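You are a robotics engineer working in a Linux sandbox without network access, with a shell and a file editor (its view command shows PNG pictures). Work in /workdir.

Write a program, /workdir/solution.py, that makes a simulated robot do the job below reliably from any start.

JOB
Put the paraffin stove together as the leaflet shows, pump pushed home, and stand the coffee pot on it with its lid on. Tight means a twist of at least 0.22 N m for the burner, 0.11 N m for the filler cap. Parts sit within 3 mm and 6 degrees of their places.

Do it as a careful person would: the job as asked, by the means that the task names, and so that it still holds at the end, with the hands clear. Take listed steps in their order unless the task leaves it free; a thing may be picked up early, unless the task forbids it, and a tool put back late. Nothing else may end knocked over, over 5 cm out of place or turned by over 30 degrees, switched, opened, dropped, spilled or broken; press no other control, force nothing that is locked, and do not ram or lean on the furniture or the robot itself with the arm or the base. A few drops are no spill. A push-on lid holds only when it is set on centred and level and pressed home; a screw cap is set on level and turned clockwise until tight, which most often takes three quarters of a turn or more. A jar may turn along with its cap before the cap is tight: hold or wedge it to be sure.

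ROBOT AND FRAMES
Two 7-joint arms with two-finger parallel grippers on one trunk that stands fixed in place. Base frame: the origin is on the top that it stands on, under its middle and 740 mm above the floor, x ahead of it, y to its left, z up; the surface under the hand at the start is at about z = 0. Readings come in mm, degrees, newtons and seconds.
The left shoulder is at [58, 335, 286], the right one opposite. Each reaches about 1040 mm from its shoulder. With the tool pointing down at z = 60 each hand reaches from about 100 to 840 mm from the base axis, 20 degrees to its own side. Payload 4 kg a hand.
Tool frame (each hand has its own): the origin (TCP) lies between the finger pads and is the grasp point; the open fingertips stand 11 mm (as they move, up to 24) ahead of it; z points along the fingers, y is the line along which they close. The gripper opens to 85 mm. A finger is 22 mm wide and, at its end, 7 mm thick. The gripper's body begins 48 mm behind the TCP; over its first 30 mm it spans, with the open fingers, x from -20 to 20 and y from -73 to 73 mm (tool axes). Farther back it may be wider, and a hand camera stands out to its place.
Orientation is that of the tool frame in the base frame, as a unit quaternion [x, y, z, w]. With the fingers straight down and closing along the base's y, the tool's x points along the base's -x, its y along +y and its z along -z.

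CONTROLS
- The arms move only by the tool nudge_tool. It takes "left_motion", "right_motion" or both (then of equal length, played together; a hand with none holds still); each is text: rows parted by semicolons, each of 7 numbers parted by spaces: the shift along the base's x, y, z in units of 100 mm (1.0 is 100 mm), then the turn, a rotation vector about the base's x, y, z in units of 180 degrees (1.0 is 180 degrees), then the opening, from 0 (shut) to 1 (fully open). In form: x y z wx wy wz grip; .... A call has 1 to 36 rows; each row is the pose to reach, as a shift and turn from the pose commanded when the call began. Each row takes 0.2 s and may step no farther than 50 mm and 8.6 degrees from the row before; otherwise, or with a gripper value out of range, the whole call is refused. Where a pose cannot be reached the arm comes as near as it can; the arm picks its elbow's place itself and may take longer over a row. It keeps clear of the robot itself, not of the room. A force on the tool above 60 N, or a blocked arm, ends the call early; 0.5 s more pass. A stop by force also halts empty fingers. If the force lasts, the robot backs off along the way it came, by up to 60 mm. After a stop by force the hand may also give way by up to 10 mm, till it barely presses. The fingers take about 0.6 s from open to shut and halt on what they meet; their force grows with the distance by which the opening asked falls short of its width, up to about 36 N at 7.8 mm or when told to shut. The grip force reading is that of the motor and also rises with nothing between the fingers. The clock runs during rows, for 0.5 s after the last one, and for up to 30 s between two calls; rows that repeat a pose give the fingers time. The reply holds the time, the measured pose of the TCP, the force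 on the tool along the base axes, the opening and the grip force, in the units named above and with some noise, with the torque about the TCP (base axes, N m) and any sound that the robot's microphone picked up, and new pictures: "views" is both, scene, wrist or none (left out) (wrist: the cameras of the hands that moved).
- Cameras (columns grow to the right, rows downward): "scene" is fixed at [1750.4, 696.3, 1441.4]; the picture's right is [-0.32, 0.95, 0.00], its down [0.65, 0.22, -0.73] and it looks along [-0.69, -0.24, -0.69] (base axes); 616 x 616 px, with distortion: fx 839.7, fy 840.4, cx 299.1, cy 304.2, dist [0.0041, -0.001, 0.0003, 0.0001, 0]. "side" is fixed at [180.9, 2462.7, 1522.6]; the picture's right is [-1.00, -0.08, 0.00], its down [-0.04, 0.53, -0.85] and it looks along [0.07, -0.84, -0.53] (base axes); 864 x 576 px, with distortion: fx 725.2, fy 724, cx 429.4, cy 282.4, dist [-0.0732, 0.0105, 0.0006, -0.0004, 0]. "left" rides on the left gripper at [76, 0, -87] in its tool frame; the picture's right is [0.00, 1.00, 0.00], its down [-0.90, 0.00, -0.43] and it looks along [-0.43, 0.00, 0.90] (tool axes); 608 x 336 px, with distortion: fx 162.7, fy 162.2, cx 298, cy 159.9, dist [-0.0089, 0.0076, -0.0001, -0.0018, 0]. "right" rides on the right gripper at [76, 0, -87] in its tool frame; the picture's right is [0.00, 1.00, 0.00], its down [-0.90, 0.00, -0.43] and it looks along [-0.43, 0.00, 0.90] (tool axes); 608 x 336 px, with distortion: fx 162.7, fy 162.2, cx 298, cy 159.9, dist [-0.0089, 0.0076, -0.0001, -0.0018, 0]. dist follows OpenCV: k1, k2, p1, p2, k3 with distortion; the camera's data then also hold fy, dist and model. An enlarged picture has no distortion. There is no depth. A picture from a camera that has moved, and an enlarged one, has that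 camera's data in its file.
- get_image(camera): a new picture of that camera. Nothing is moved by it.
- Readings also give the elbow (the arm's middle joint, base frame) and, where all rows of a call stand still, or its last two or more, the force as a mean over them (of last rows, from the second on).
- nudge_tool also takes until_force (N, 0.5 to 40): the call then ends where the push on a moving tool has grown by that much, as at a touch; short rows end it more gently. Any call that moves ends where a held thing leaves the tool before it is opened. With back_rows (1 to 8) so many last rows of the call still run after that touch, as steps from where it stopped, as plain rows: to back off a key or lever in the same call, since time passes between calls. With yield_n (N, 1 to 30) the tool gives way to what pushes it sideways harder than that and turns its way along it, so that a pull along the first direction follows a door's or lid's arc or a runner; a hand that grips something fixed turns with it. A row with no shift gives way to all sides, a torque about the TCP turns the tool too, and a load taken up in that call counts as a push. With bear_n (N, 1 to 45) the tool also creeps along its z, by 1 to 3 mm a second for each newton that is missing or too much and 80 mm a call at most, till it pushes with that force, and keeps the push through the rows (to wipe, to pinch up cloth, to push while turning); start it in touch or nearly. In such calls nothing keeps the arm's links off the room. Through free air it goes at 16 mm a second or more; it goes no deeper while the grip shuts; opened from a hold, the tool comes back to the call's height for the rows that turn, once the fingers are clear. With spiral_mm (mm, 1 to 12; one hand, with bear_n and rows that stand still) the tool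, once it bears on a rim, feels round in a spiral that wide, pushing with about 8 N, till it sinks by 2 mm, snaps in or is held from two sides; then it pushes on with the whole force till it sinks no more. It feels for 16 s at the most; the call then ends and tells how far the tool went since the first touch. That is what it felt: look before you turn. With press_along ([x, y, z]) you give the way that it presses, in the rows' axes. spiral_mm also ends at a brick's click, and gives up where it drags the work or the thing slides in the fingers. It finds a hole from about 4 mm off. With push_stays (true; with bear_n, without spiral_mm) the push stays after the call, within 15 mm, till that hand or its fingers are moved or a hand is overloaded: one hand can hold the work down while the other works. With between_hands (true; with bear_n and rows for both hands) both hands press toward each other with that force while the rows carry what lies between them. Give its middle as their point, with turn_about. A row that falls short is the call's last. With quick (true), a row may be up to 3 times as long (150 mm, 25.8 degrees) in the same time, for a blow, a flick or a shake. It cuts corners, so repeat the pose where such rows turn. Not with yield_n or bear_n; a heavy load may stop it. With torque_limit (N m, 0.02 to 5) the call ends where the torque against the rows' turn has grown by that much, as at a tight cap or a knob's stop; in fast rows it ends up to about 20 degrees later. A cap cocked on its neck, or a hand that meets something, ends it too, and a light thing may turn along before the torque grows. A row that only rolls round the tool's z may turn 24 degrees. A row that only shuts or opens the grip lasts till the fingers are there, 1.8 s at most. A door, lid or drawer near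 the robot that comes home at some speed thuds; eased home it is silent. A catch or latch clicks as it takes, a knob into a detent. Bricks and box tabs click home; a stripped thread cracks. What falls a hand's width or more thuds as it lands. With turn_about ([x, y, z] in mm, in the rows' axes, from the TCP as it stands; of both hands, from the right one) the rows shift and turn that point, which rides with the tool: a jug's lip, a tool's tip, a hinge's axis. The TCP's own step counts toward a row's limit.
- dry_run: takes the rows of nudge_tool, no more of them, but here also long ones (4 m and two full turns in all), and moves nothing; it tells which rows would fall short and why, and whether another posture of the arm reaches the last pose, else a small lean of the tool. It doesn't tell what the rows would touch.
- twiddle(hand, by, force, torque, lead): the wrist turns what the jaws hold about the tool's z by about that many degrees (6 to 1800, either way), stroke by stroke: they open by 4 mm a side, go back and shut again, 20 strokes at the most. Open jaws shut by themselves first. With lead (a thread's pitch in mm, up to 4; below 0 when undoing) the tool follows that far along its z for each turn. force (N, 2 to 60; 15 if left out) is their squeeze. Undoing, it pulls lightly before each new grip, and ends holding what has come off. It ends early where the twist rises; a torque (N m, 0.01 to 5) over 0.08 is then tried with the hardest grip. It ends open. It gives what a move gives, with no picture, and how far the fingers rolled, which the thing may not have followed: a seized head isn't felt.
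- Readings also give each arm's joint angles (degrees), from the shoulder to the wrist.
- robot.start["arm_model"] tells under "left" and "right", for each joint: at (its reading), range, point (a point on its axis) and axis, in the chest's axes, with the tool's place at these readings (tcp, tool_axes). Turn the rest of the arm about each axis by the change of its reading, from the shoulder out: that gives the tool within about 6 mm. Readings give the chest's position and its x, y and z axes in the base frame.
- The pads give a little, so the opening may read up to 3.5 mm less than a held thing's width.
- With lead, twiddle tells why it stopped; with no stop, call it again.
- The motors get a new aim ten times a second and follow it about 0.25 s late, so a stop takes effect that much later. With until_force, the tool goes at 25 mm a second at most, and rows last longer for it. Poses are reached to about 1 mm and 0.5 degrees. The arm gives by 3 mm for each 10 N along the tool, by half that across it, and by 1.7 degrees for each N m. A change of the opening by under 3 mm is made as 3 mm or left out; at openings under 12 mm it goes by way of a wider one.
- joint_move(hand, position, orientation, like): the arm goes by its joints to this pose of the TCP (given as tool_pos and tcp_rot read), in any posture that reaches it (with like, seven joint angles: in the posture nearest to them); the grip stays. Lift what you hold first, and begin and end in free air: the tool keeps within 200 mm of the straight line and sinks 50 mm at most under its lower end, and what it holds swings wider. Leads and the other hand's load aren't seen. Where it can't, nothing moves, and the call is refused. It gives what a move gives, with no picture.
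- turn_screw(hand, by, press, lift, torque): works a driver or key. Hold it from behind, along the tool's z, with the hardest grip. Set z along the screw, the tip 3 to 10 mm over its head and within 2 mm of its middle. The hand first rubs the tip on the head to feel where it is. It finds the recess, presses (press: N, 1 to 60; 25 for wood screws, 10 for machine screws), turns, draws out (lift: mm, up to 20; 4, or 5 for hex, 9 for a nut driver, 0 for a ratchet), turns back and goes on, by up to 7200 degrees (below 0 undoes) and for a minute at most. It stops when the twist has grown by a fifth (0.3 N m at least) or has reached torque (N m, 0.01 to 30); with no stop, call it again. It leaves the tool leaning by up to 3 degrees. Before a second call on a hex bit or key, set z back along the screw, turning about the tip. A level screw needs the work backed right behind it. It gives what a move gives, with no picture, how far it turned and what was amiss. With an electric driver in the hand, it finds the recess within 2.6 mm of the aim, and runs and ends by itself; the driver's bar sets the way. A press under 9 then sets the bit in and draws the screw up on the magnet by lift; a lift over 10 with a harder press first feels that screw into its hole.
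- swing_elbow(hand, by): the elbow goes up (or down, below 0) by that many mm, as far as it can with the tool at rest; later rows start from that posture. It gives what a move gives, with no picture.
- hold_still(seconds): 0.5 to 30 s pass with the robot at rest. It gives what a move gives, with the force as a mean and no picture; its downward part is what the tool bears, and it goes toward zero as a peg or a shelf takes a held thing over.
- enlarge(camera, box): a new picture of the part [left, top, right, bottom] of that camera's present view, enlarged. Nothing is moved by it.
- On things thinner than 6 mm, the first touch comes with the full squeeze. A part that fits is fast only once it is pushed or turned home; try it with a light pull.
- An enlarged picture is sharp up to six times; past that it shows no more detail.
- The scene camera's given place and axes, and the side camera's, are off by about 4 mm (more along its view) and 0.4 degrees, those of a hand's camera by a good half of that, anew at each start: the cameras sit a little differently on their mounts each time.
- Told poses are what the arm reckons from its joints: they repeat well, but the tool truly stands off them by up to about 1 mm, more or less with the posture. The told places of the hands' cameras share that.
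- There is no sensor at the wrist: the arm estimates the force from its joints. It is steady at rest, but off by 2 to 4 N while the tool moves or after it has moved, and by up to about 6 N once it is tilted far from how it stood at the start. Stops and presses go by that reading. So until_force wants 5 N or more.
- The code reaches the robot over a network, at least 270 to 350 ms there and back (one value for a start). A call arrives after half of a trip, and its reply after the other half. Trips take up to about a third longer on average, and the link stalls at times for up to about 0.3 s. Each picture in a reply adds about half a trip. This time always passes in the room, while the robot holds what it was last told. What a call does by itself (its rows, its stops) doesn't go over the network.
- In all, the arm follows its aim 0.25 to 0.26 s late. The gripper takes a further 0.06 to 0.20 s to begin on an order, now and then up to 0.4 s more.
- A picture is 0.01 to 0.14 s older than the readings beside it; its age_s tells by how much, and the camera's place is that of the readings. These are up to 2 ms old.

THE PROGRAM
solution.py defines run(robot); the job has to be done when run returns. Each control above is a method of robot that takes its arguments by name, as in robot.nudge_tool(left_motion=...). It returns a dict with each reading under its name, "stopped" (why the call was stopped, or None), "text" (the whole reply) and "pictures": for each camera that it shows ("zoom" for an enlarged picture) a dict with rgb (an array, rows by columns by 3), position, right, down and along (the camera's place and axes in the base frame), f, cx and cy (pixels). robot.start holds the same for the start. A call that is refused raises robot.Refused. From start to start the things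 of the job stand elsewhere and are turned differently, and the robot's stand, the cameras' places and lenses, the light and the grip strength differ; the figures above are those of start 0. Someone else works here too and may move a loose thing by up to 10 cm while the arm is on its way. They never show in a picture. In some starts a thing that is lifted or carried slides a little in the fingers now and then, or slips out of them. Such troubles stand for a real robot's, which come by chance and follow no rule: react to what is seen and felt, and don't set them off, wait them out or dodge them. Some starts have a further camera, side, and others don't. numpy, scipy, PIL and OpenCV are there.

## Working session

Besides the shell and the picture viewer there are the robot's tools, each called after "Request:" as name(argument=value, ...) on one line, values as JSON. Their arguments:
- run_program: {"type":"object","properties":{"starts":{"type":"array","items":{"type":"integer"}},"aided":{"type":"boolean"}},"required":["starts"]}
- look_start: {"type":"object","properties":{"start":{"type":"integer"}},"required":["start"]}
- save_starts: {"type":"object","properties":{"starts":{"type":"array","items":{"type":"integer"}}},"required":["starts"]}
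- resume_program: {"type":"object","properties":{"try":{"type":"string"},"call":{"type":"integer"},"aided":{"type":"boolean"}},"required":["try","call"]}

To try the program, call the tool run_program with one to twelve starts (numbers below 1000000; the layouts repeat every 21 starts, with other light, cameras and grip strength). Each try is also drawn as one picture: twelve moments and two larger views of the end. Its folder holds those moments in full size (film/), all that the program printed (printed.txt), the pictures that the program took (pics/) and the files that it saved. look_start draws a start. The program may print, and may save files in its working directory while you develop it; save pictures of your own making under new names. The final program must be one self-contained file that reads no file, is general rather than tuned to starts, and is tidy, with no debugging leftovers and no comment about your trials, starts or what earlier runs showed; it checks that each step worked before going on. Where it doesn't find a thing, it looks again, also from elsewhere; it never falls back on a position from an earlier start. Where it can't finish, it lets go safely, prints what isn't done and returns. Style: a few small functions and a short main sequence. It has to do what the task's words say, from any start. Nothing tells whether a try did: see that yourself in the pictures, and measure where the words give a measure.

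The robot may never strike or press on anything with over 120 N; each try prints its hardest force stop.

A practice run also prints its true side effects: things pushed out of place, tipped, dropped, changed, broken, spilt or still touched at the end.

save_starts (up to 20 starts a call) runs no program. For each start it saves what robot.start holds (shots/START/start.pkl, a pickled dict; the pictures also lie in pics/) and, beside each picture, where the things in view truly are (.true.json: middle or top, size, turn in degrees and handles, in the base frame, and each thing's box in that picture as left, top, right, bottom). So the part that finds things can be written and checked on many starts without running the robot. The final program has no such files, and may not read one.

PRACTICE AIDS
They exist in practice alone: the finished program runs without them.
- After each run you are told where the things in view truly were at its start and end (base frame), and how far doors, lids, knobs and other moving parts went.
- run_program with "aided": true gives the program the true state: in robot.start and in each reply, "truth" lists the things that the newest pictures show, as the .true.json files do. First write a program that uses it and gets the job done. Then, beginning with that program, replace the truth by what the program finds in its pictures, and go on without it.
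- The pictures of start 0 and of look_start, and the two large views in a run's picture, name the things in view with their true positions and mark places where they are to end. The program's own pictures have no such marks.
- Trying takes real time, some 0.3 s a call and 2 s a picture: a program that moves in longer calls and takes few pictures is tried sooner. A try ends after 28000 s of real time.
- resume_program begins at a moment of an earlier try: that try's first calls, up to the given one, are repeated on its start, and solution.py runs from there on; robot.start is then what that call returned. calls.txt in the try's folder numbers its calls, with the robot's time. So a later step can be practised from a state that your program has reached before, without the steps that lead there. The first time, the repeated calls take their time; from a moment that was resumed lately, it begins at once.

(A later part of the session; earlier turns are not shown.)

View /workdir/runs/032_start180/film.png

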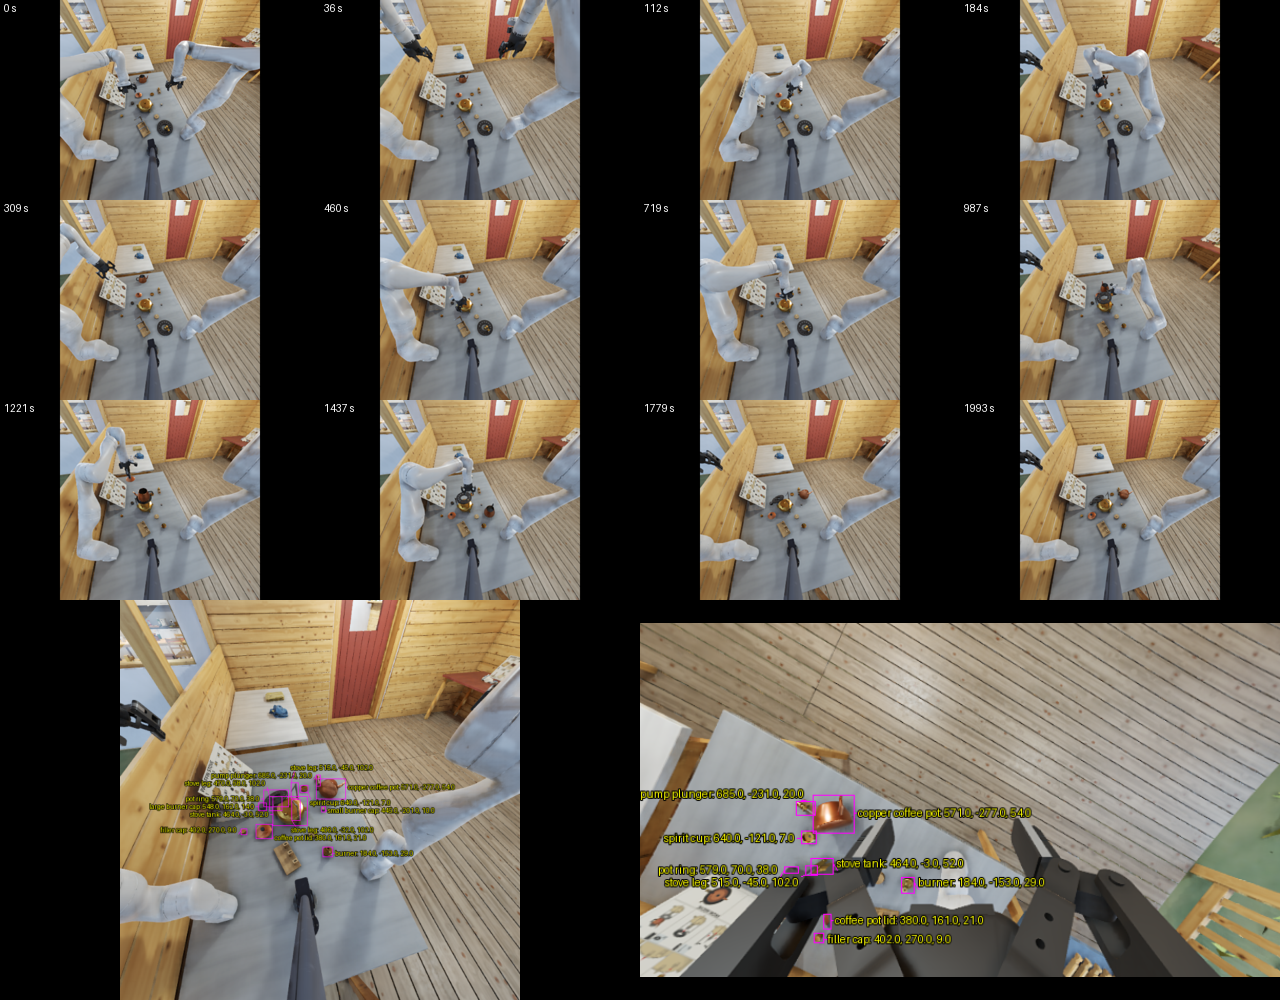

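```bash
cd /workdir; cat dev/mk.sh; wc -l dev/*.py; cat dev/head.py dev/geo.py dev/vision.py dev/motion.py
```

```text
cd /workdir/dev; for f in head geo vision motion parts look find plan manip main; do cat $f.py; echo; echo; done > ../solution.py; cat dbg.py devrun.py $1 >> ../solution.py
    21 dev/a1.py
    44 dev/base0.py
    59 dev/bundle.py
    57 dev/dbg.py
    73 dev/devrun.py
    44 dev/e1.py
    49 dev/e10.py
    32 dev/e11.py
    36 dev/e12.py
    24 dev/e2.py
    26 dev/e3.py
    44 dev/e4.py
    28 dev/e5.py
    22 dev/e6.py
    36 dev/e7.py
    27 dev/e8.py
    15 dev/e9.py
     8 dev/ed.py
     6 dev/ed2.py
   198 dev/find.py
   188 dev/geo.py
    12 dev/head.py
     1 dev/lib.py
    95 dev/look.py
   128 dev/main.py
   277 dev/manip.py
    97 dev/mock.py
    12 dev/mont.py
   407 dev/motion.py
     1 dev/none.py
    25 dev/par.py
   143 dev/parts.py
   313 dev/plan.py
    18 dev/rv.py
    18 dev/stack.py
     8 dev/sv.py
    25 dev/truth.py
   190 dev/vision.py
    30 dev/x.py
  2837 total
from collections import Counter, namedtuple
from contextlib import suppress
from copy import copy
from functools import cache, cached_property, partial
from itertools import compress

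import cv2
import numpy as np
from numpy.linalg import inv, norm
from scipy.spatial import ConvexHull, cKDTree
from scipy.spatial.transform import Rotation as Rot

# ---------------------------------------------------------------- geometry

X, Y, Z = np.eye(3)


def unit(v):
    return v / (np.linalg.norm(v, axis=-1, keepdims=True) + 1e-12)


def frame(p=(0, 0, 0), R=np.eye(3)):
    T = np.eye(4)
    T[:3, :3], T[:3, 3] = R, p
    return T


def shift(x=0, y=0, z=0):
    return frame((x, y, z))


def turn(axis, degrees):
    return frame(R=Rot.from_rotvec(unit(np.asarray(axis, float)) * np.radians(degrees)).as_matrix())


def apply(T, points):
    return np.asarray(points, float) @ T[:3, :3].T + T[:3, 3]


def grid(x=0, y=0, z=0, step=2):
    """Shifts in those steps, up to those distances either way."""
    axes = [np.arange(-(reach // step), reach // step + 1) * step for reach in (x, y, z)]
    return np.array([frame(p) for p in np.stack(np.meshgrid(*axes), -1).reshape(-1, 3)])


def turns(axis, reach, step):
    """Turns in those steps, up to that angle either way."""
    return np.array([turn(axis, angle) for angle in np.arange(-(reach // step), reach // step + 1) * step])


def product(A, B):
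    """Each pose of A followed by each of B."""
    return (A[:, None] @ B).reshape(-1, 4, 4)


def exact(T):
    """The pose in full precision, with its axes made square."""
    return frame(T[:3, 3], Rot.from_matrix(T[:3, :3]).as_matrix())


def twisted(T, v):
    """T after a small shift v[:3] and turn v[3:] (radians) in its own axes."""
    return T @ frame(v[:3], Rot.from_rotvec(v[3:]).as_matrix())


def between(A, B, fraction):
    swing = Rot.from_matrix(B[:3, :3] @ A[:3, :3].T).as_rotvec()
    return frame(A[:3, 3] + fraction * (B[:3, 3] - A[:3, 3]), Rot.from_rotvec(fraction * swing).as_matrix() @ A[:3, :3])


def apart(A, B):
    """Distance (mm) and angle (degrees) between two poses."""
    return norm(A[:3, 3] - B[:3, 3]), np.degrees(Rot.from_matrix(A[:3, :3].T @ B[:3, :3]).magnitude())


def tilt(T):
    """Degrees by which the z axis of a pose (or of each of an array of poses) is off the vertical."""
    return np.degrees(np.arccos(np.minimum(1, np.abs(T[..., 2, 2]))))


def heading(T):
    """Degrees by which the x axis of a pose is turned about the vertical."""
    return np.degrees(np.arctan2(T[1, 0], T[0, 0]))


def lathe(*profile, n=32):
    """Corners of a round body from its (radius, height) pairs."""
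    a = np.arange(n) * 2 * np.pi / n
    return np.vstack([np.c_[r * np.cos(a), r * np.sin(a), np.full(n, z)] for r, z in profile])


def box(x0, x1, y0, y1, z0, z1):
    return np.array([(x, y, z) for x in (x0, x1) for y in (y0, y1) for z in (z0, z1)], float)


def plate(outline, thickness):
    return np.array([(x, y, z) for x, z in outline for y in (-thickness / 2, thickness / 2)], float)


def rod(a, b, r0, r1=None):
    a, b = np.asarray(a, float), np.asarray(b, float)
    R = Rot.align_vectors([b - a], [Z])[0].as_matrix()
    return apply(frame(a, R), lathe((r0, 0), (r1 or r0, np.linalg.norm(b - a)), n=12))


def oblong(x0, x1, y0, y1, z):
    return np.array([(x0, y0, z), (x1, y0, z), (x1, y1, z), (x0, y1, z)], float)


def surface_points(a, b, c):
    n = int(max(norm(b - a), norm(c - a), norm(c - b)) / 4) + 1
    i, j = np.triu_indices(n + 1)
    return a + np.outer(i / n, b - a) + np.outer(1 - j / n, c - a)


def thinned(points, cell):
    return points[np.unique(np.floor(points / cell), axis=0, return_index=True)[1]]


class Shape:
    """A thing made of convex pieces; loops are further edges on upward faces (holes, rims)."""

    def __init__(self, pieces, loops=(), step=1.5, symmetric=False):
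        self.pieces, self.loops, self.planes, edges = list(pieces), list(loops), [], []
        for corners in pieces:
            hull = ConvexHull(corners)
            self.planes.append(np.unique(hull.equations.round(4), axis=0))
            normals = hull.equations[:, :3]
            for i, (face, others) in enumerate(zip(hull.simplices, hull.neighbors)):
                for k, j in enumerate(others):
                    if j > i and normals[i] @ normals[j] < 0.9999:
                        edges.append((*corners[np.delete(face, k)], normals[i], normals[j]))
        for loop in loops:
            up = unit(np.cross(loop, np.roll(loop, -1, 0)).sum(0))
            edges += [(a, b, up, 0 * up) for a, b in zip(loop, np.roll(loop, -1, 0))]
        a, b, n1, n2 = np.array(edges).transpose(1, 0, 2)
        length = np.linalg.norm(b - a, axis=1)
        count = np.maximum(1, np.rint(length / step)).astype(int)
        of = np.repeat(np.arange(len(a)), count)
        along = np.concatenate([(np.arange(c) + 0.5) / c for c in count])[:, None]
        self.points, self.tangents = a[of] + along * (b - a)[of], unit(b - a)[of]
        self.n1, self.n2, self.length = n1[of], n2[of], (length / count)[of]
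        self.crease = (self.n1 * self.n2).sum(1) < 0.6
        self.corners = np.vstack(pieces)
        low, high = self.corners.min(0), self.corners.max(0)
        self.middle, self.radius, self.symmetric, self.samples = (low + high) / 2, norm(high - low) / 2, symmetric, {}
        self.flip = frame(self.middle) @ turn(X, 180) @ frame(-self.middle)
        self.marks = np.array([low, high, low * [1, 0, 0] + high * [0, 1, 1]])
        if symmetric:
            self.marks = self.middle + np.outer([-0.7, 0.7], self.radius * Z)

    @cached_property
    def skin(self):
        """Points all over the surface."""
        return thinned(np.vstack([surface_points(*piece[face]) for piece in self.pieces for face in ConvexHull(piece).simplices]), 4)

    def joined(self, other, *poses):
        """This shape together with another one in each of the poses."""
        return Shape(self.pieces + [apply(pose, piece) for pose in poses for piece in other.pieces],
                     self.loops + [apply(pose, loop) for pose in poses for loop in other.loops])

    def hides(self, eye, points):
        """Which points lie behind or within the shape, seen from the eye (all in its own frame)."""
        hidden = np.zeros(len(points), bool)
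        for planes in self.planes:
            start = planes[:, :3] @ eye + planes[:, 3] + 0.15
            rate = (points - eye) @ planes[:, :3].T
            t = -start / np.where(np.abs(rate) < 1e-9, 1e-9, rate)
            enter = np.where(rate <= -1e-9, t, 0).max(1)
            hidden |= enter < np.minimum(1, np.where(rate > -1e-9, t, 1).min(1))
        return hidden

    def edges(self, eye):
        """Indices of the edge points that the eye sees, and which of them are on an outline."""
        ray = unit(eye - self.points)
        f1, f2 = (ray * self.n1).sum(1), (ray * self.n2).sum(1)
        outline = f1 * f2 < 0
        index = np.flatnonzero(outline | (self.crease & (np.maximum(f1, f2) > 0.1)))
        index = index[~self.hides(eye, self.points[index])]
        return index, outline[index]

    def sample(self, key, eye, count):
        """Indices of that many points spread over the edges that the eye sees; they are kept for eyes of the same key."""
        if (key, count) not in self.samples:
            index, outline = self.edges(eye)
            weight = np.cumsum(self.length[index] * np.where(outline, 1, 0.5))
            self.samples[key, count] = index[np.searchsorted(weight, (np.arange(count) + 0.5) / count * weight[-1])]
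        return self.samples[key, count]

    def lying(self, tip):
        """Its pose on a table when it is tipped by that rotation vector (degrees)."""
        return shift(z=max(0, -apply(turn(tip, norm(tip)), self.corners)[:, 2].min())) @ turn(tip, norm(tip))

    def grounded(self, pose):
        """The pose laid exactly on the table, where the side under the tipped shape's middle very nearly lies on it."""
        sides, middle = ConvexHull(apply(pose, self.corners)).equations, frame(apply(pose, self.middle))
        lowest = sides[(sides[:, 2] / (sides @ middle[:, 3])).argmax(), :3]
        level = middle @ frame(R=Rot.align_vectors([-Z], [lowest])[0].as_matrix()) @ inv(middle) @ pose
        level = shift(z=-min(level[2, 3], apply(level, self.corners)[:, 2].min())) @ level
        return level if tilt(pose) > 0.01 and lowest[2] < -0.99 and abs((level - pose)[2] @ [*self.middle, 1]) < 2.5 else pose
# ---------------------------------------------------------------- fitting shapes to pictures

class View:
    """An enlarged picture from a hand's camera; mount is that camera's correction (shared, 4 x 4)."""

    def __init__(self, picture, mount):
        axes = np.c_[picture["right"], picture["down"], picture["along"]]
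        self.told = frame(picture["position"], Rot.from_matrix(axes).as_matrix())
        self.mount, self.f, self.centre = mount, picture["f"], np.array([picture["cx"], picture["cy"]])
        self.rgb, self.size = picture["rgb"], np.array(picture["rgb"].shape[1::-1])
        self.lab = cv2.GaussianBlur(cv2.cvtColor(np.float32(self.rgb) / 255, cv2.COLOR_RGB2Lab), (0, 0), 0.7)
        self.blockers, self.overlooked = [], []

    @property
    def pose(self):
        return self.told @ self.mount

    def project(self, points):
        local = apply(inv(self.pose), points)
        return self.centre + self.f * local[..., :2] / np.maximum(local[..., 2:], 1)

    def within(self, pixels, margin=3):
        return ((pixels > margin) & (pixels < self.size - 1 - margin)).all(-1)

    def open_pixels(self):
        """A mask of the pixels that lie inside the picture's border and away from the pieces that are to be overlooked."""
        mask = np.zeros(self.size[::-1], np.uint8)
        mask[2:-2, 2:-2] = 1
        for piece in self.overlooked:
            cv2.fillConvexPoly(mask, cv2.convexHull(np.int32(self.project(piece).clip(-1e4, 1e4))), 0)
        return cv2.erode(mask, np.ones((11, 11)))

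    def clear(self, points):
        """Which points are in the picture and not behind something known."""
        clear = self.within(self.project(points))
        for shape, pose in self.blockers:
            clear[clear] = ~shape.hides(apply(inv(pose), self.pose[:3, 3]), apply(inv(pose), points[clear]))
        return clear


def pick_from(image, pixels):
    """Interpolated values of an image at an array (n, m, 2) of pixels."""
    return cv2.remap(image, np.float32(pixels), None, cv2.INTER_LINEAR, borderMode=cv2.BORDER_REPLICATE)


class Trace:
    """The edge points of a shape in one view, and the picture's edges near each of them."""

    def __init__(self, shape, pose, view, reach):
        eye = apply(inv(pose), view.pose[:3, 3])
        index, outline = shape.edges(eye)
        keep = view.clear(apply(pose, shape.points[index]))
        index, outline = index[keep], outline[keep]
        self.view, self.local = view, shape.points[index]
        world = apply(pose, self.local)
        self.pixels = view.project(world)
        self.scale = view.f / max(30, apply(inv(view.pose), pose[:3, 3])[2])
        step = view.project(apply(pose, self.local + 0.1 * shape.tangents[index])) - self.pixels
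        self.tangent = unit(step)
        self.normal = self.tangent[:, ::-1] * [1, -1]
        self.weight = shape.length[index] * norm(step, axis=1) * 10 / self.scale * np.where(outline, 1, 0.5)
        self.offsets = self.strength = np.zeros((0, 1))
        if len(index):
            self.find_edges(int(reach * self.scale) + 3)

    def find_edges(self, half):
        s = np.arange(-half, half + 1.0)
        line = self.pixels[:, None] + s[:, None] * self.normal[:, None]
        lab = sum(pick_from(self.view.lab, line + k * self.tangent[:, None]) for k in (-2, -1, 0, 1, 2)) / 5
        g = norm(lab[:, 2:] - lab[:, :-2], axis=2) / 2
        before, here, after = g[:, :-2], g[:, 1:-1], g[:, 2:]
        peak = (here > before) & (here >= after)
        self.offsets = s[2:-2] + 0.5 * (before - after) / np.minimum(before - 2 * here + after, -1e-6) * peak
        self.strength = peak * here ** 2 / (here ** 2 + 1.5 ** 2) * (0.7 + 0.3 * here / (here + 5))

    def residuals(self, pose, sigma):
        """Distance (px) from each point to the edges near it, and how well each is matched (0 to 1)."""
        moved = ((self.view.project(apply(pose, self.local)) - self.pixels) * self.normal).sum(1)
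        gap = self.offsets - moved[:, None]
        near = self.strength * np.exp(-0.5 * (gap / max(0.8, sigma * self.scale)) ** 2)
        return (near * gap).sum(1) / (near.sum(1) + 1e-9), near.max(1)

    def slopes(self, pose):
        """How the points move along their normals with a twist of the shape, and of the camera."""
        camera = self.view.pose
        p = apply(inv(camera) @ pose, self.local)
        g = np.c_[self.normal, -(self.normal * p[:, :2]).sum(1) / p[:, 2]] * self.view.f / p[:, 2:]
        h = g @ camera[:3, :3].T @ pose[:3, :3]
        return np.c_[h, np.cross(self.local, h)], -np.c_[g, np.cross(p, g)]


def refine(shape, pose, views, spread, reach=2.0, about=None, mount=None, play=0):
    """Fits a pose to the views; spread is how far (mm, degrees) each of its six freedoms may be off, in its own axes
    or in those of the pose "about". With mount, that camera correction is fitted as well, within about play mm.
    Gives the pose and the share of its edges that were found."""
    spread = np.r_[spread, np.multiply([1, 1, 1, 0.1, 0.1, 0.1], play)]
    axes = np.eye(12)
    if about is not None:
        own = inv(about) @ pose
        axes[:3, :3] = axes[3:6, 3:6] = own[:3, :3]
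        axes[:3, 3:6] = np.cross(own[:3, 3], own[:3, :3].T).T
    axes /= (spread * np.tile([1, 1, 1] + [np.pi / 180] * 3, 2) + 1e-5)[:, None]
    prior, total = axes.T @ axes, np.zeros(12)
    for start, end in ((reach / 2, reach / 4), (reach / 4, 0.2)):
        traces = [t for t in (Trace(shape, pose, view, 2.5 * start) for view in views) if len(t.local)]
        for sigma in np.geomspace(start, end, 8):
< truncated lines 349-576 >
...tenate([centres, np.stack(arm, 1)], 1), np.r_[local[:, 3], np.full(len(arm), 52)]

    def body_points(self, *tools):
        """Points round the arm as it stands now, or with its tool in each of the given poses."""
        centres, radii = self.spheres(self.inverse(np.array(tools)) if tools else self.posture[None], self.opening, True)
        radii = np.where(radii > 45, LINK_ROOM, radii)
        return ball_points(np.vstack([part for c in centres for part in (np.c_[c, radii], chain(c[-1], self.shoulder, LINK_ROOM, 5))]))

    def outline(self):
        """The arm's links, as far as they block a view."""
        (elbow,), (wrist,), (pose,) = self.forward(self.posture[None])
        joints = [self.shoulder * [1, 1, 0], self.shoulder, elbow, wrist, apply(pose, -130 * Z)]
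        return Shape([rod(a, b, 48) for a, b in zip(joints, joints[1:])], step=500)

    def clearance(self, postures, obstacles, opening=None, load=False):
        """The least gap (mm, up to 40) to the obstacles and the wall in each posture; below 0 where it meets the table."""
        centres, radii = self.spheres(postures, self.opening if opening is None else opening, load)
        gaps = np.empty(centres.shape[:2])
        for group in (radii < 15, radii >= 15):
            gaps[:, group] = obstacles.query(centres[:, group], distance_upper_bound=radii[group].max() + 40)[0]
        if self.cell.wall is not None:
            gaps = np.minimum(gaps, self.cell.wall[2] - centres[..., :2] @ self.cell.wall[:2])
        height = centres[..., 2] - radii
        gaps = np.minimum(gaps - radii, np.where(radii > 4, height, np.where(height < 0.5, -1, 40)))
        return np.minimum(gaps.min(1), 40)

    def raised(self, posture, height):
        """The posture with the tool at least this high, as far as the arm allows."""
        _, (wrist,), (pose,) = self.forward(posture[None])
        x, y, z = wrist - self.shoulder
        z = min(620, z + max(0, height - pose[2, 3]))
        scale = min(1, np.sqrt(max((self.upper + self.fore - 25) ** 2 - z * z, 1)) / np.hypot(x, y))
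        result = self.inverse((frame(self.shoulder + [scale * x, scale * y, z] - wrist) @ pose)[None])[0]
        if np.abs(result - posture)[[4, 6]].max() > 100:
            result[4:] = posture[4:]
        return np.clip(result, *JOINT_LIMITS.T)

    def route(self, goal):
        """Postures along a clear way from the present one to the goal, or None."""
        obstacles = self.cell.obstacles(extra=self.other.body_points())
        start, ends = self.posture, np.array([self.posture, goal])
        at_ends, places = self.clearance(ends, obstacles, load=True), self.forward(ends)[2][:, :3, 3]

        def clear(corners, wanted=12):
            postures = sweep(corners, [2, 2, 2, 2, 3.5, 3.5, 8])
            from_ends = norm(self.forward(postures)[2][:, None, :3, 3] - places, axis=2)
            near_ends = (at_ends - 1 - (wanted < 20) * at_ends.clip(0) / 3 + wanted * from_ends / 200).min(1)
            return (self.clearance(postures, obstacles, load=True) >= np.minimum(wanted, near_ends)).all()

        ways = [[start, goal]] + [[start, self.raised(start, z), self.raised(goal, z), goal] for z in (160, 230, 300, 370, 440, 520)]
        return next((way for wanted in (30, 15) for way in ways if clear(way, wanted)), None) or explore(start, goal, self.trail[:-9:-1], clear)


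def sweep(corners, steps):
    """Postures along straight lines between the given ones, no further apart than the steps."""
    lines = [np.linspace(a, b, int(np.abs((b - a) / steps).max()) + 2)[1:] for a, b in zip(corners, corners[1:])]
    return np.vstack([corners[0], *lines])


def explore(start, goal, trail, clear):
    """A way between two postures, or None: trees of random steps grow from the goal and from the trail that led to the start."""
    trees, random, weights = ([[start]], [[goal]]), np.random.default_rng(0), [1, 1, 0, 1, 0.5, 0.5, 0.2]
    for posture in trail:
        if clear([trees[0][-1][-1], posture]):
            trees[0].append(trees[0][-1] + [posture])
    for i in range(1500):
        tree, other = trees[i % 2], trees[1 - i % 2]
        aim = random.uniform((-120, -30, 0, 30, -80, 15, -160), (120, 60, 0, 135, 80, 110, 160))
        if i % 4 > 1:
            aim = np.clip(random.normal(tree[random.integers(len(tree))][-1], (25, 15, 0, 15, 25, 25, 40)), *0.97 * JOINT_LIMITS.T)
        branch = min(tree, key=lambda way: norm((way[-1] - aim) * weights))
        tip = branch[-1] + (aim - branch[-1]) * min(1, random.uniform(5, 50) / norm((aim - branch[-1]) * weights))
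        if clear([branch[-1], tip]):
            tree.append(branch + [tip])
            nearest = min(other, key=lambda way: norm((way[-1] - tip) * weights))
            if clear([tip, nearest[-1]]):
                return shortened((branch + [tip] + nearest[::-1])[::-1 if i % 2 else 1], clear)
    return None


def shortened(way, clear):
    """The way without the corners that can be cut."""
    if len(way) < 3:
        return way
    return way[:1] + shortened(way[next((k for k in range(len(way) - 1, 1, -1) if clear([way[0], way[k]])), 1):], clear)


class Hand(Arm):
    """An arm's moves, its gripper and its camera. Its duty (parked, watching, holding) lasts until it moves."""

    def __init__(self, cell, side):
        super().__init__(cell, side)
        picture = cell.reading["pictures"][side]
        self.mount, self.duty, self.aim, self.grip, self.gape = np.eye(4), None, self.pose, FULL, FULL
        self.camera = inv(self.pose) @ View(picture, self.mount).told
        self.f, self.centre, self.size = picture["f"], np.array([picture["cx"], picture["cy"]]), np.array(picture["rgb"].shape[1::-1])

    def command(self, control, **arguments):
        """Any call that moves this hand. Gives why it was stopped, or None."""
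        stopped = self.cell.call(control, **arguments)["stopped"]
        self.duty, self.aim = None, self.pose
        if self.held:
            self.held.pose = self.pose @ self.in_hand
            if self.opening < max(0.5 * self.width, self.width - 8):
                thing, self.held = self.held, None
                raise thing.fell(self.cell.obstacles(thing))
        return stopped

    def hold(self, thing, grasp):
        """Notes what the fingers have shut on."""
        self.held, self.in_hand, self.as_taken, self.width = thing, inv(self.pose) @ thing.pose, inv(grasp.pose), self.opening

    def play(self, poses, **options):
        """One call of rows. Gives why it was stopped, or None."""
        here = self.aim
        rows = [(*(T[:3, 3] - here[:3, 3]) / 100, *Rot.from_matrix(T[:3, :3] @ here[:3, :3].T).as_rotvec() / np.pi, self.grip / FULL) for T in poses]
        options[f"{self.side}_motion"] = "; ".join(" ".join(f"{v:.5f}" for v in row) for row in rows)
        stopped = self.command("nudge_tool", **options)
        if not stopped and "bear_n" not in options:
            self.aim = poses[-1]
        return stopped

    def move(self, goal, step=30, **options):
        """A straight move, with rows of about that many mm. Gives why it was stopped, or None."""
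        distance, angle = apart(self.aim, goal)
        count = min(36, int(max(distance / step, angle / 6)) + 1)
        return self.play([between(self.aim, goal, (i + 1) / count) for i in range(count)], **options)

    def settle(self, goal, step=30):
        """A straight move in free air."""
        for _ in range(3):
            if self.move(goal, step):
                raise self.snagged(goal, "was stopped on its way")
            distance, angle = apart(self.pose, goal)
            if distance < 1.2 and angle < 0.8:
                return
            self.aim = self.pose
        if distance > 3 or angle > 2:
            raise self.snagged(goal, "didn't get where it should")

    def swing(self, start, goal, splits=3):
        """A move by the joints; where the robot refuses it, two shorter ones. Gives whether it got there."""
        (pose,), middle = self.forward(goal[None])[2], (start + goal) / 2
        try:
            stopped = self.command("joint_move", hand=self.side, position=pose[:3, 3].tolist(), like=(goal * self.signs).tolist(),
                                   orientation=Rot.from_matrix(pose[:3, :3]).as_quat().tolist())
        except Refused:
            log("   refused", start.round(), goal.round())  # dev
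            return splits > 0 and self.swing(start, middle, splits - 1) and self.swing(middle, goal, splits - 1)
        if stopped:
            raise self.snagged(pose, "was stopped on its way")
        self.aim = pose
        return True

    def take_posture(self, goal):
        """Goes to a posture by a clear way. Gives whether it got there."""
        way = self.route(goal)
        if way is None:
            return False
        corners = way[:1] + [after for before, after in zip(way, way[1:]) if np.abs(after - before).max() > 0.3]
        postures = sweep(corners, [50, 40, 60, 50, 70, 60, 170])
        self.trail += corners
        return all(self.swing(*pair) for pair in zip(postures, postures[1:]))

    def travel(self, goal):
        if not self.take_posture(self.inverse(goal[None])[0]):
            raise self.snagged(goal, "found no clear way")

        """Sets the fingers; the gape is their last opening other than shut."""
        if opening != self.grip:
            self.grip, self.gape = opening, opening or self.grip
            self.play([self.aim])

    def park(self, insist=True):
        """Takes the hand high up and outward, as far aside as the wall allows; the other one first, if need be."""
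        if self.duty == "parked":
            return
        bearings = range(0 if self.cell.wall is None else 60, -31, -15)
        postures = np.array([(self.outward * bearing, -5, 0, 60, 0, 105, 0) for bearing in bearings], float)
        roomy = self.clearance(postures, self.cell.obstacles(), FULL, load=True) >= 39
        if any(self.take_posture(posture) for posture in postures[roomy][:2]):
            self.duty = "parked"
        elif insist:
            self.other.park(False)
            self.park(False)
        else:
            raise Failed(f"the {self.side} arm found no way aside")

    def picture(self, middle=0, part=1):
        """That part of the camera's picture (by its width) round a pixel."""
        half = self.size / 2 * np.clip(part, 1 / 6, 1)
        middle = np.clip(middle, half, self.size - half)
        reply = self.cell.call("enlarge", camera=self.side, box=[int(v) for v in (*(middle - half), *(middle + half))])
        view = View(reply["pictures"]["zoom"], self.mount)
        for hand in self.cell.hands:
            fingers = finger_shape(round(hand.opening))
            view.blockers += [(fingers, hand.pose), (hand.outline(), np.eye(4))]
            view.overlooked += [apply(hand.pose, piece) for piece in fingers.pieces if hand is self]
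        return view

    def pixels_of(self, points):
        """Where the points lie in the camera's picture, and the pixels to a mm there."""
        local = apply(inv(self.pose @ self.camera @ self.mount), points)
        scale = self.f / np.maximum(local[:, 2:], 30)
        return self.centre + scale * local[:, :2], scale

    def zoom(self, points, margin=8):
        """An enlarged picture that holds the points, with a margin in mm."""
        pixels, scale = self.pixels_of(points)
        low, high = (pixels - margin * scale).min(0), (pixels + margin * scale).max(0)
        return self.picture((low + high) / 2, ((high - low) / self.size).max())

    def mosaic(self, points):
        """Pictures with about one pixel to a mm that hold as many of the points as are in view."""
        pixels, scale = self.pixels_of(points)
        pixels, part = pixels[((pixels > 0) & (pixels < self.size * [1, 0.75])).all(1)], np.clip(np.median(scale), 1 / 6, 1)
        tiles, counts = np.unique((pixels - pixels.min(0)) // (part * self.size), axis=0, return_counts=True)
        return [self.picture(pixels.min(0) + (tile + 0.5) * part * self.size, part) for tile in tiles[counts > counts.max() / 5]]

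    def go_see(self, point, distance, slant, seen=(), ignored=(), across=0 * X, busy=None):
        """Points the camera at a point from about slant degrees off the vertical, unlike the views already seen and
        square to the direction across. It keeps out of the other arm's way, or of the points that are busy."""
        aims = apply(self.camera, np.outer([distance, 1.5 * distance], unit(np.array([0, -0.28, 1]))))
        poses = product(frame(point) @ product(SPINS, turns(Y, 60, 10)), np.array([turn(Y, -5) @ DOWN @ frame(-aim) for aim in aims]))
        postures, cameras = self.inverse(poses), poses @ self.camera
        rays = unit(cameras[:, :3, 3] - point)
        cost = self.strain(postures) + np.abs(np.degrees(np.arccos(rays[:, 2])) - slant) / 12 + tilt(poses) / 60
        cost += np.abs(postures - self.posture).max(1) / 200 + 8 * (rays @ across) ** 2 + np.resize([0, 2], len(poses))
        for view in seen:
            cost += np.maximum(0, 2 * cameras[:, :3, 0] @ view.told[:3, 0]) + 3 * np.exp((rays @ unit(view.told[:3, 3] - point) - 1) / 0.1)
        arm = self.other.body_points()
        sight = point + rays[:, None] * np.arange(35, distance, 10)[:, None]
        cost += 6 * (self.cell.obstacles(*ignored, extra=arm).query(sight, distance_upper_bound=20)[0].min(1) < 14)
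        cost[self.clearance(postures, self.cell.obstacles(extra=arm if busy is None else busy), load=True) < 25] = np.inf
        return any(self.take_posture(postures[i]) for i in np.argsort(cost)[:4] if np.isfinite(cost[i]))


class Cell:
    """The robot's latest readings, what is known of the things around it, and how many parts are fitted."""

    def __init__(self, robot):
        self.robot, self.reading = robot, dict(robot.start)
        self.things, self.table, self.wall, self.fitted = [], None, None, 0
        self.hands = [Hand(self, side) for side in ("left", "right")]
        trunk = [chain((0, 0, 20), (0, 0, 100), 55, 4), chain((-40, 0, 110), (50, 0, 110), 35, 4), chain((0, 0, 100), (-100, 0, 820), 30, 30)]
        trunk += [chain(hand.shoulder * [1, 1, 0], hand.shoulder, LINK_ROOM, 12) for hand in self.hands]
        self.trunk = ball_points(np.vstack(trunk))

    def call(self, control, **arguments):
        try:
            reply = getattr(self.robot, control)(**arguments)
        except self.robot.Refused as reason:
            raise Refused(f"{control} was refused ({reason})") from None
        self.reading.update(reply)
        return reply

    def the(self, kind):
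        return next(thing for thing in self.things if thing.kind == kind)

    def obstacles(self, *ignored, extra=None):
        ignored += tuple(hand.held for hand in self.hands)
        clouds = [thing.skin for thing in self.things if thing not in ignored]
        return cKDTree(np.vstack([self.trunk, *clouds] + ([] if extra is None else [extra])))
```

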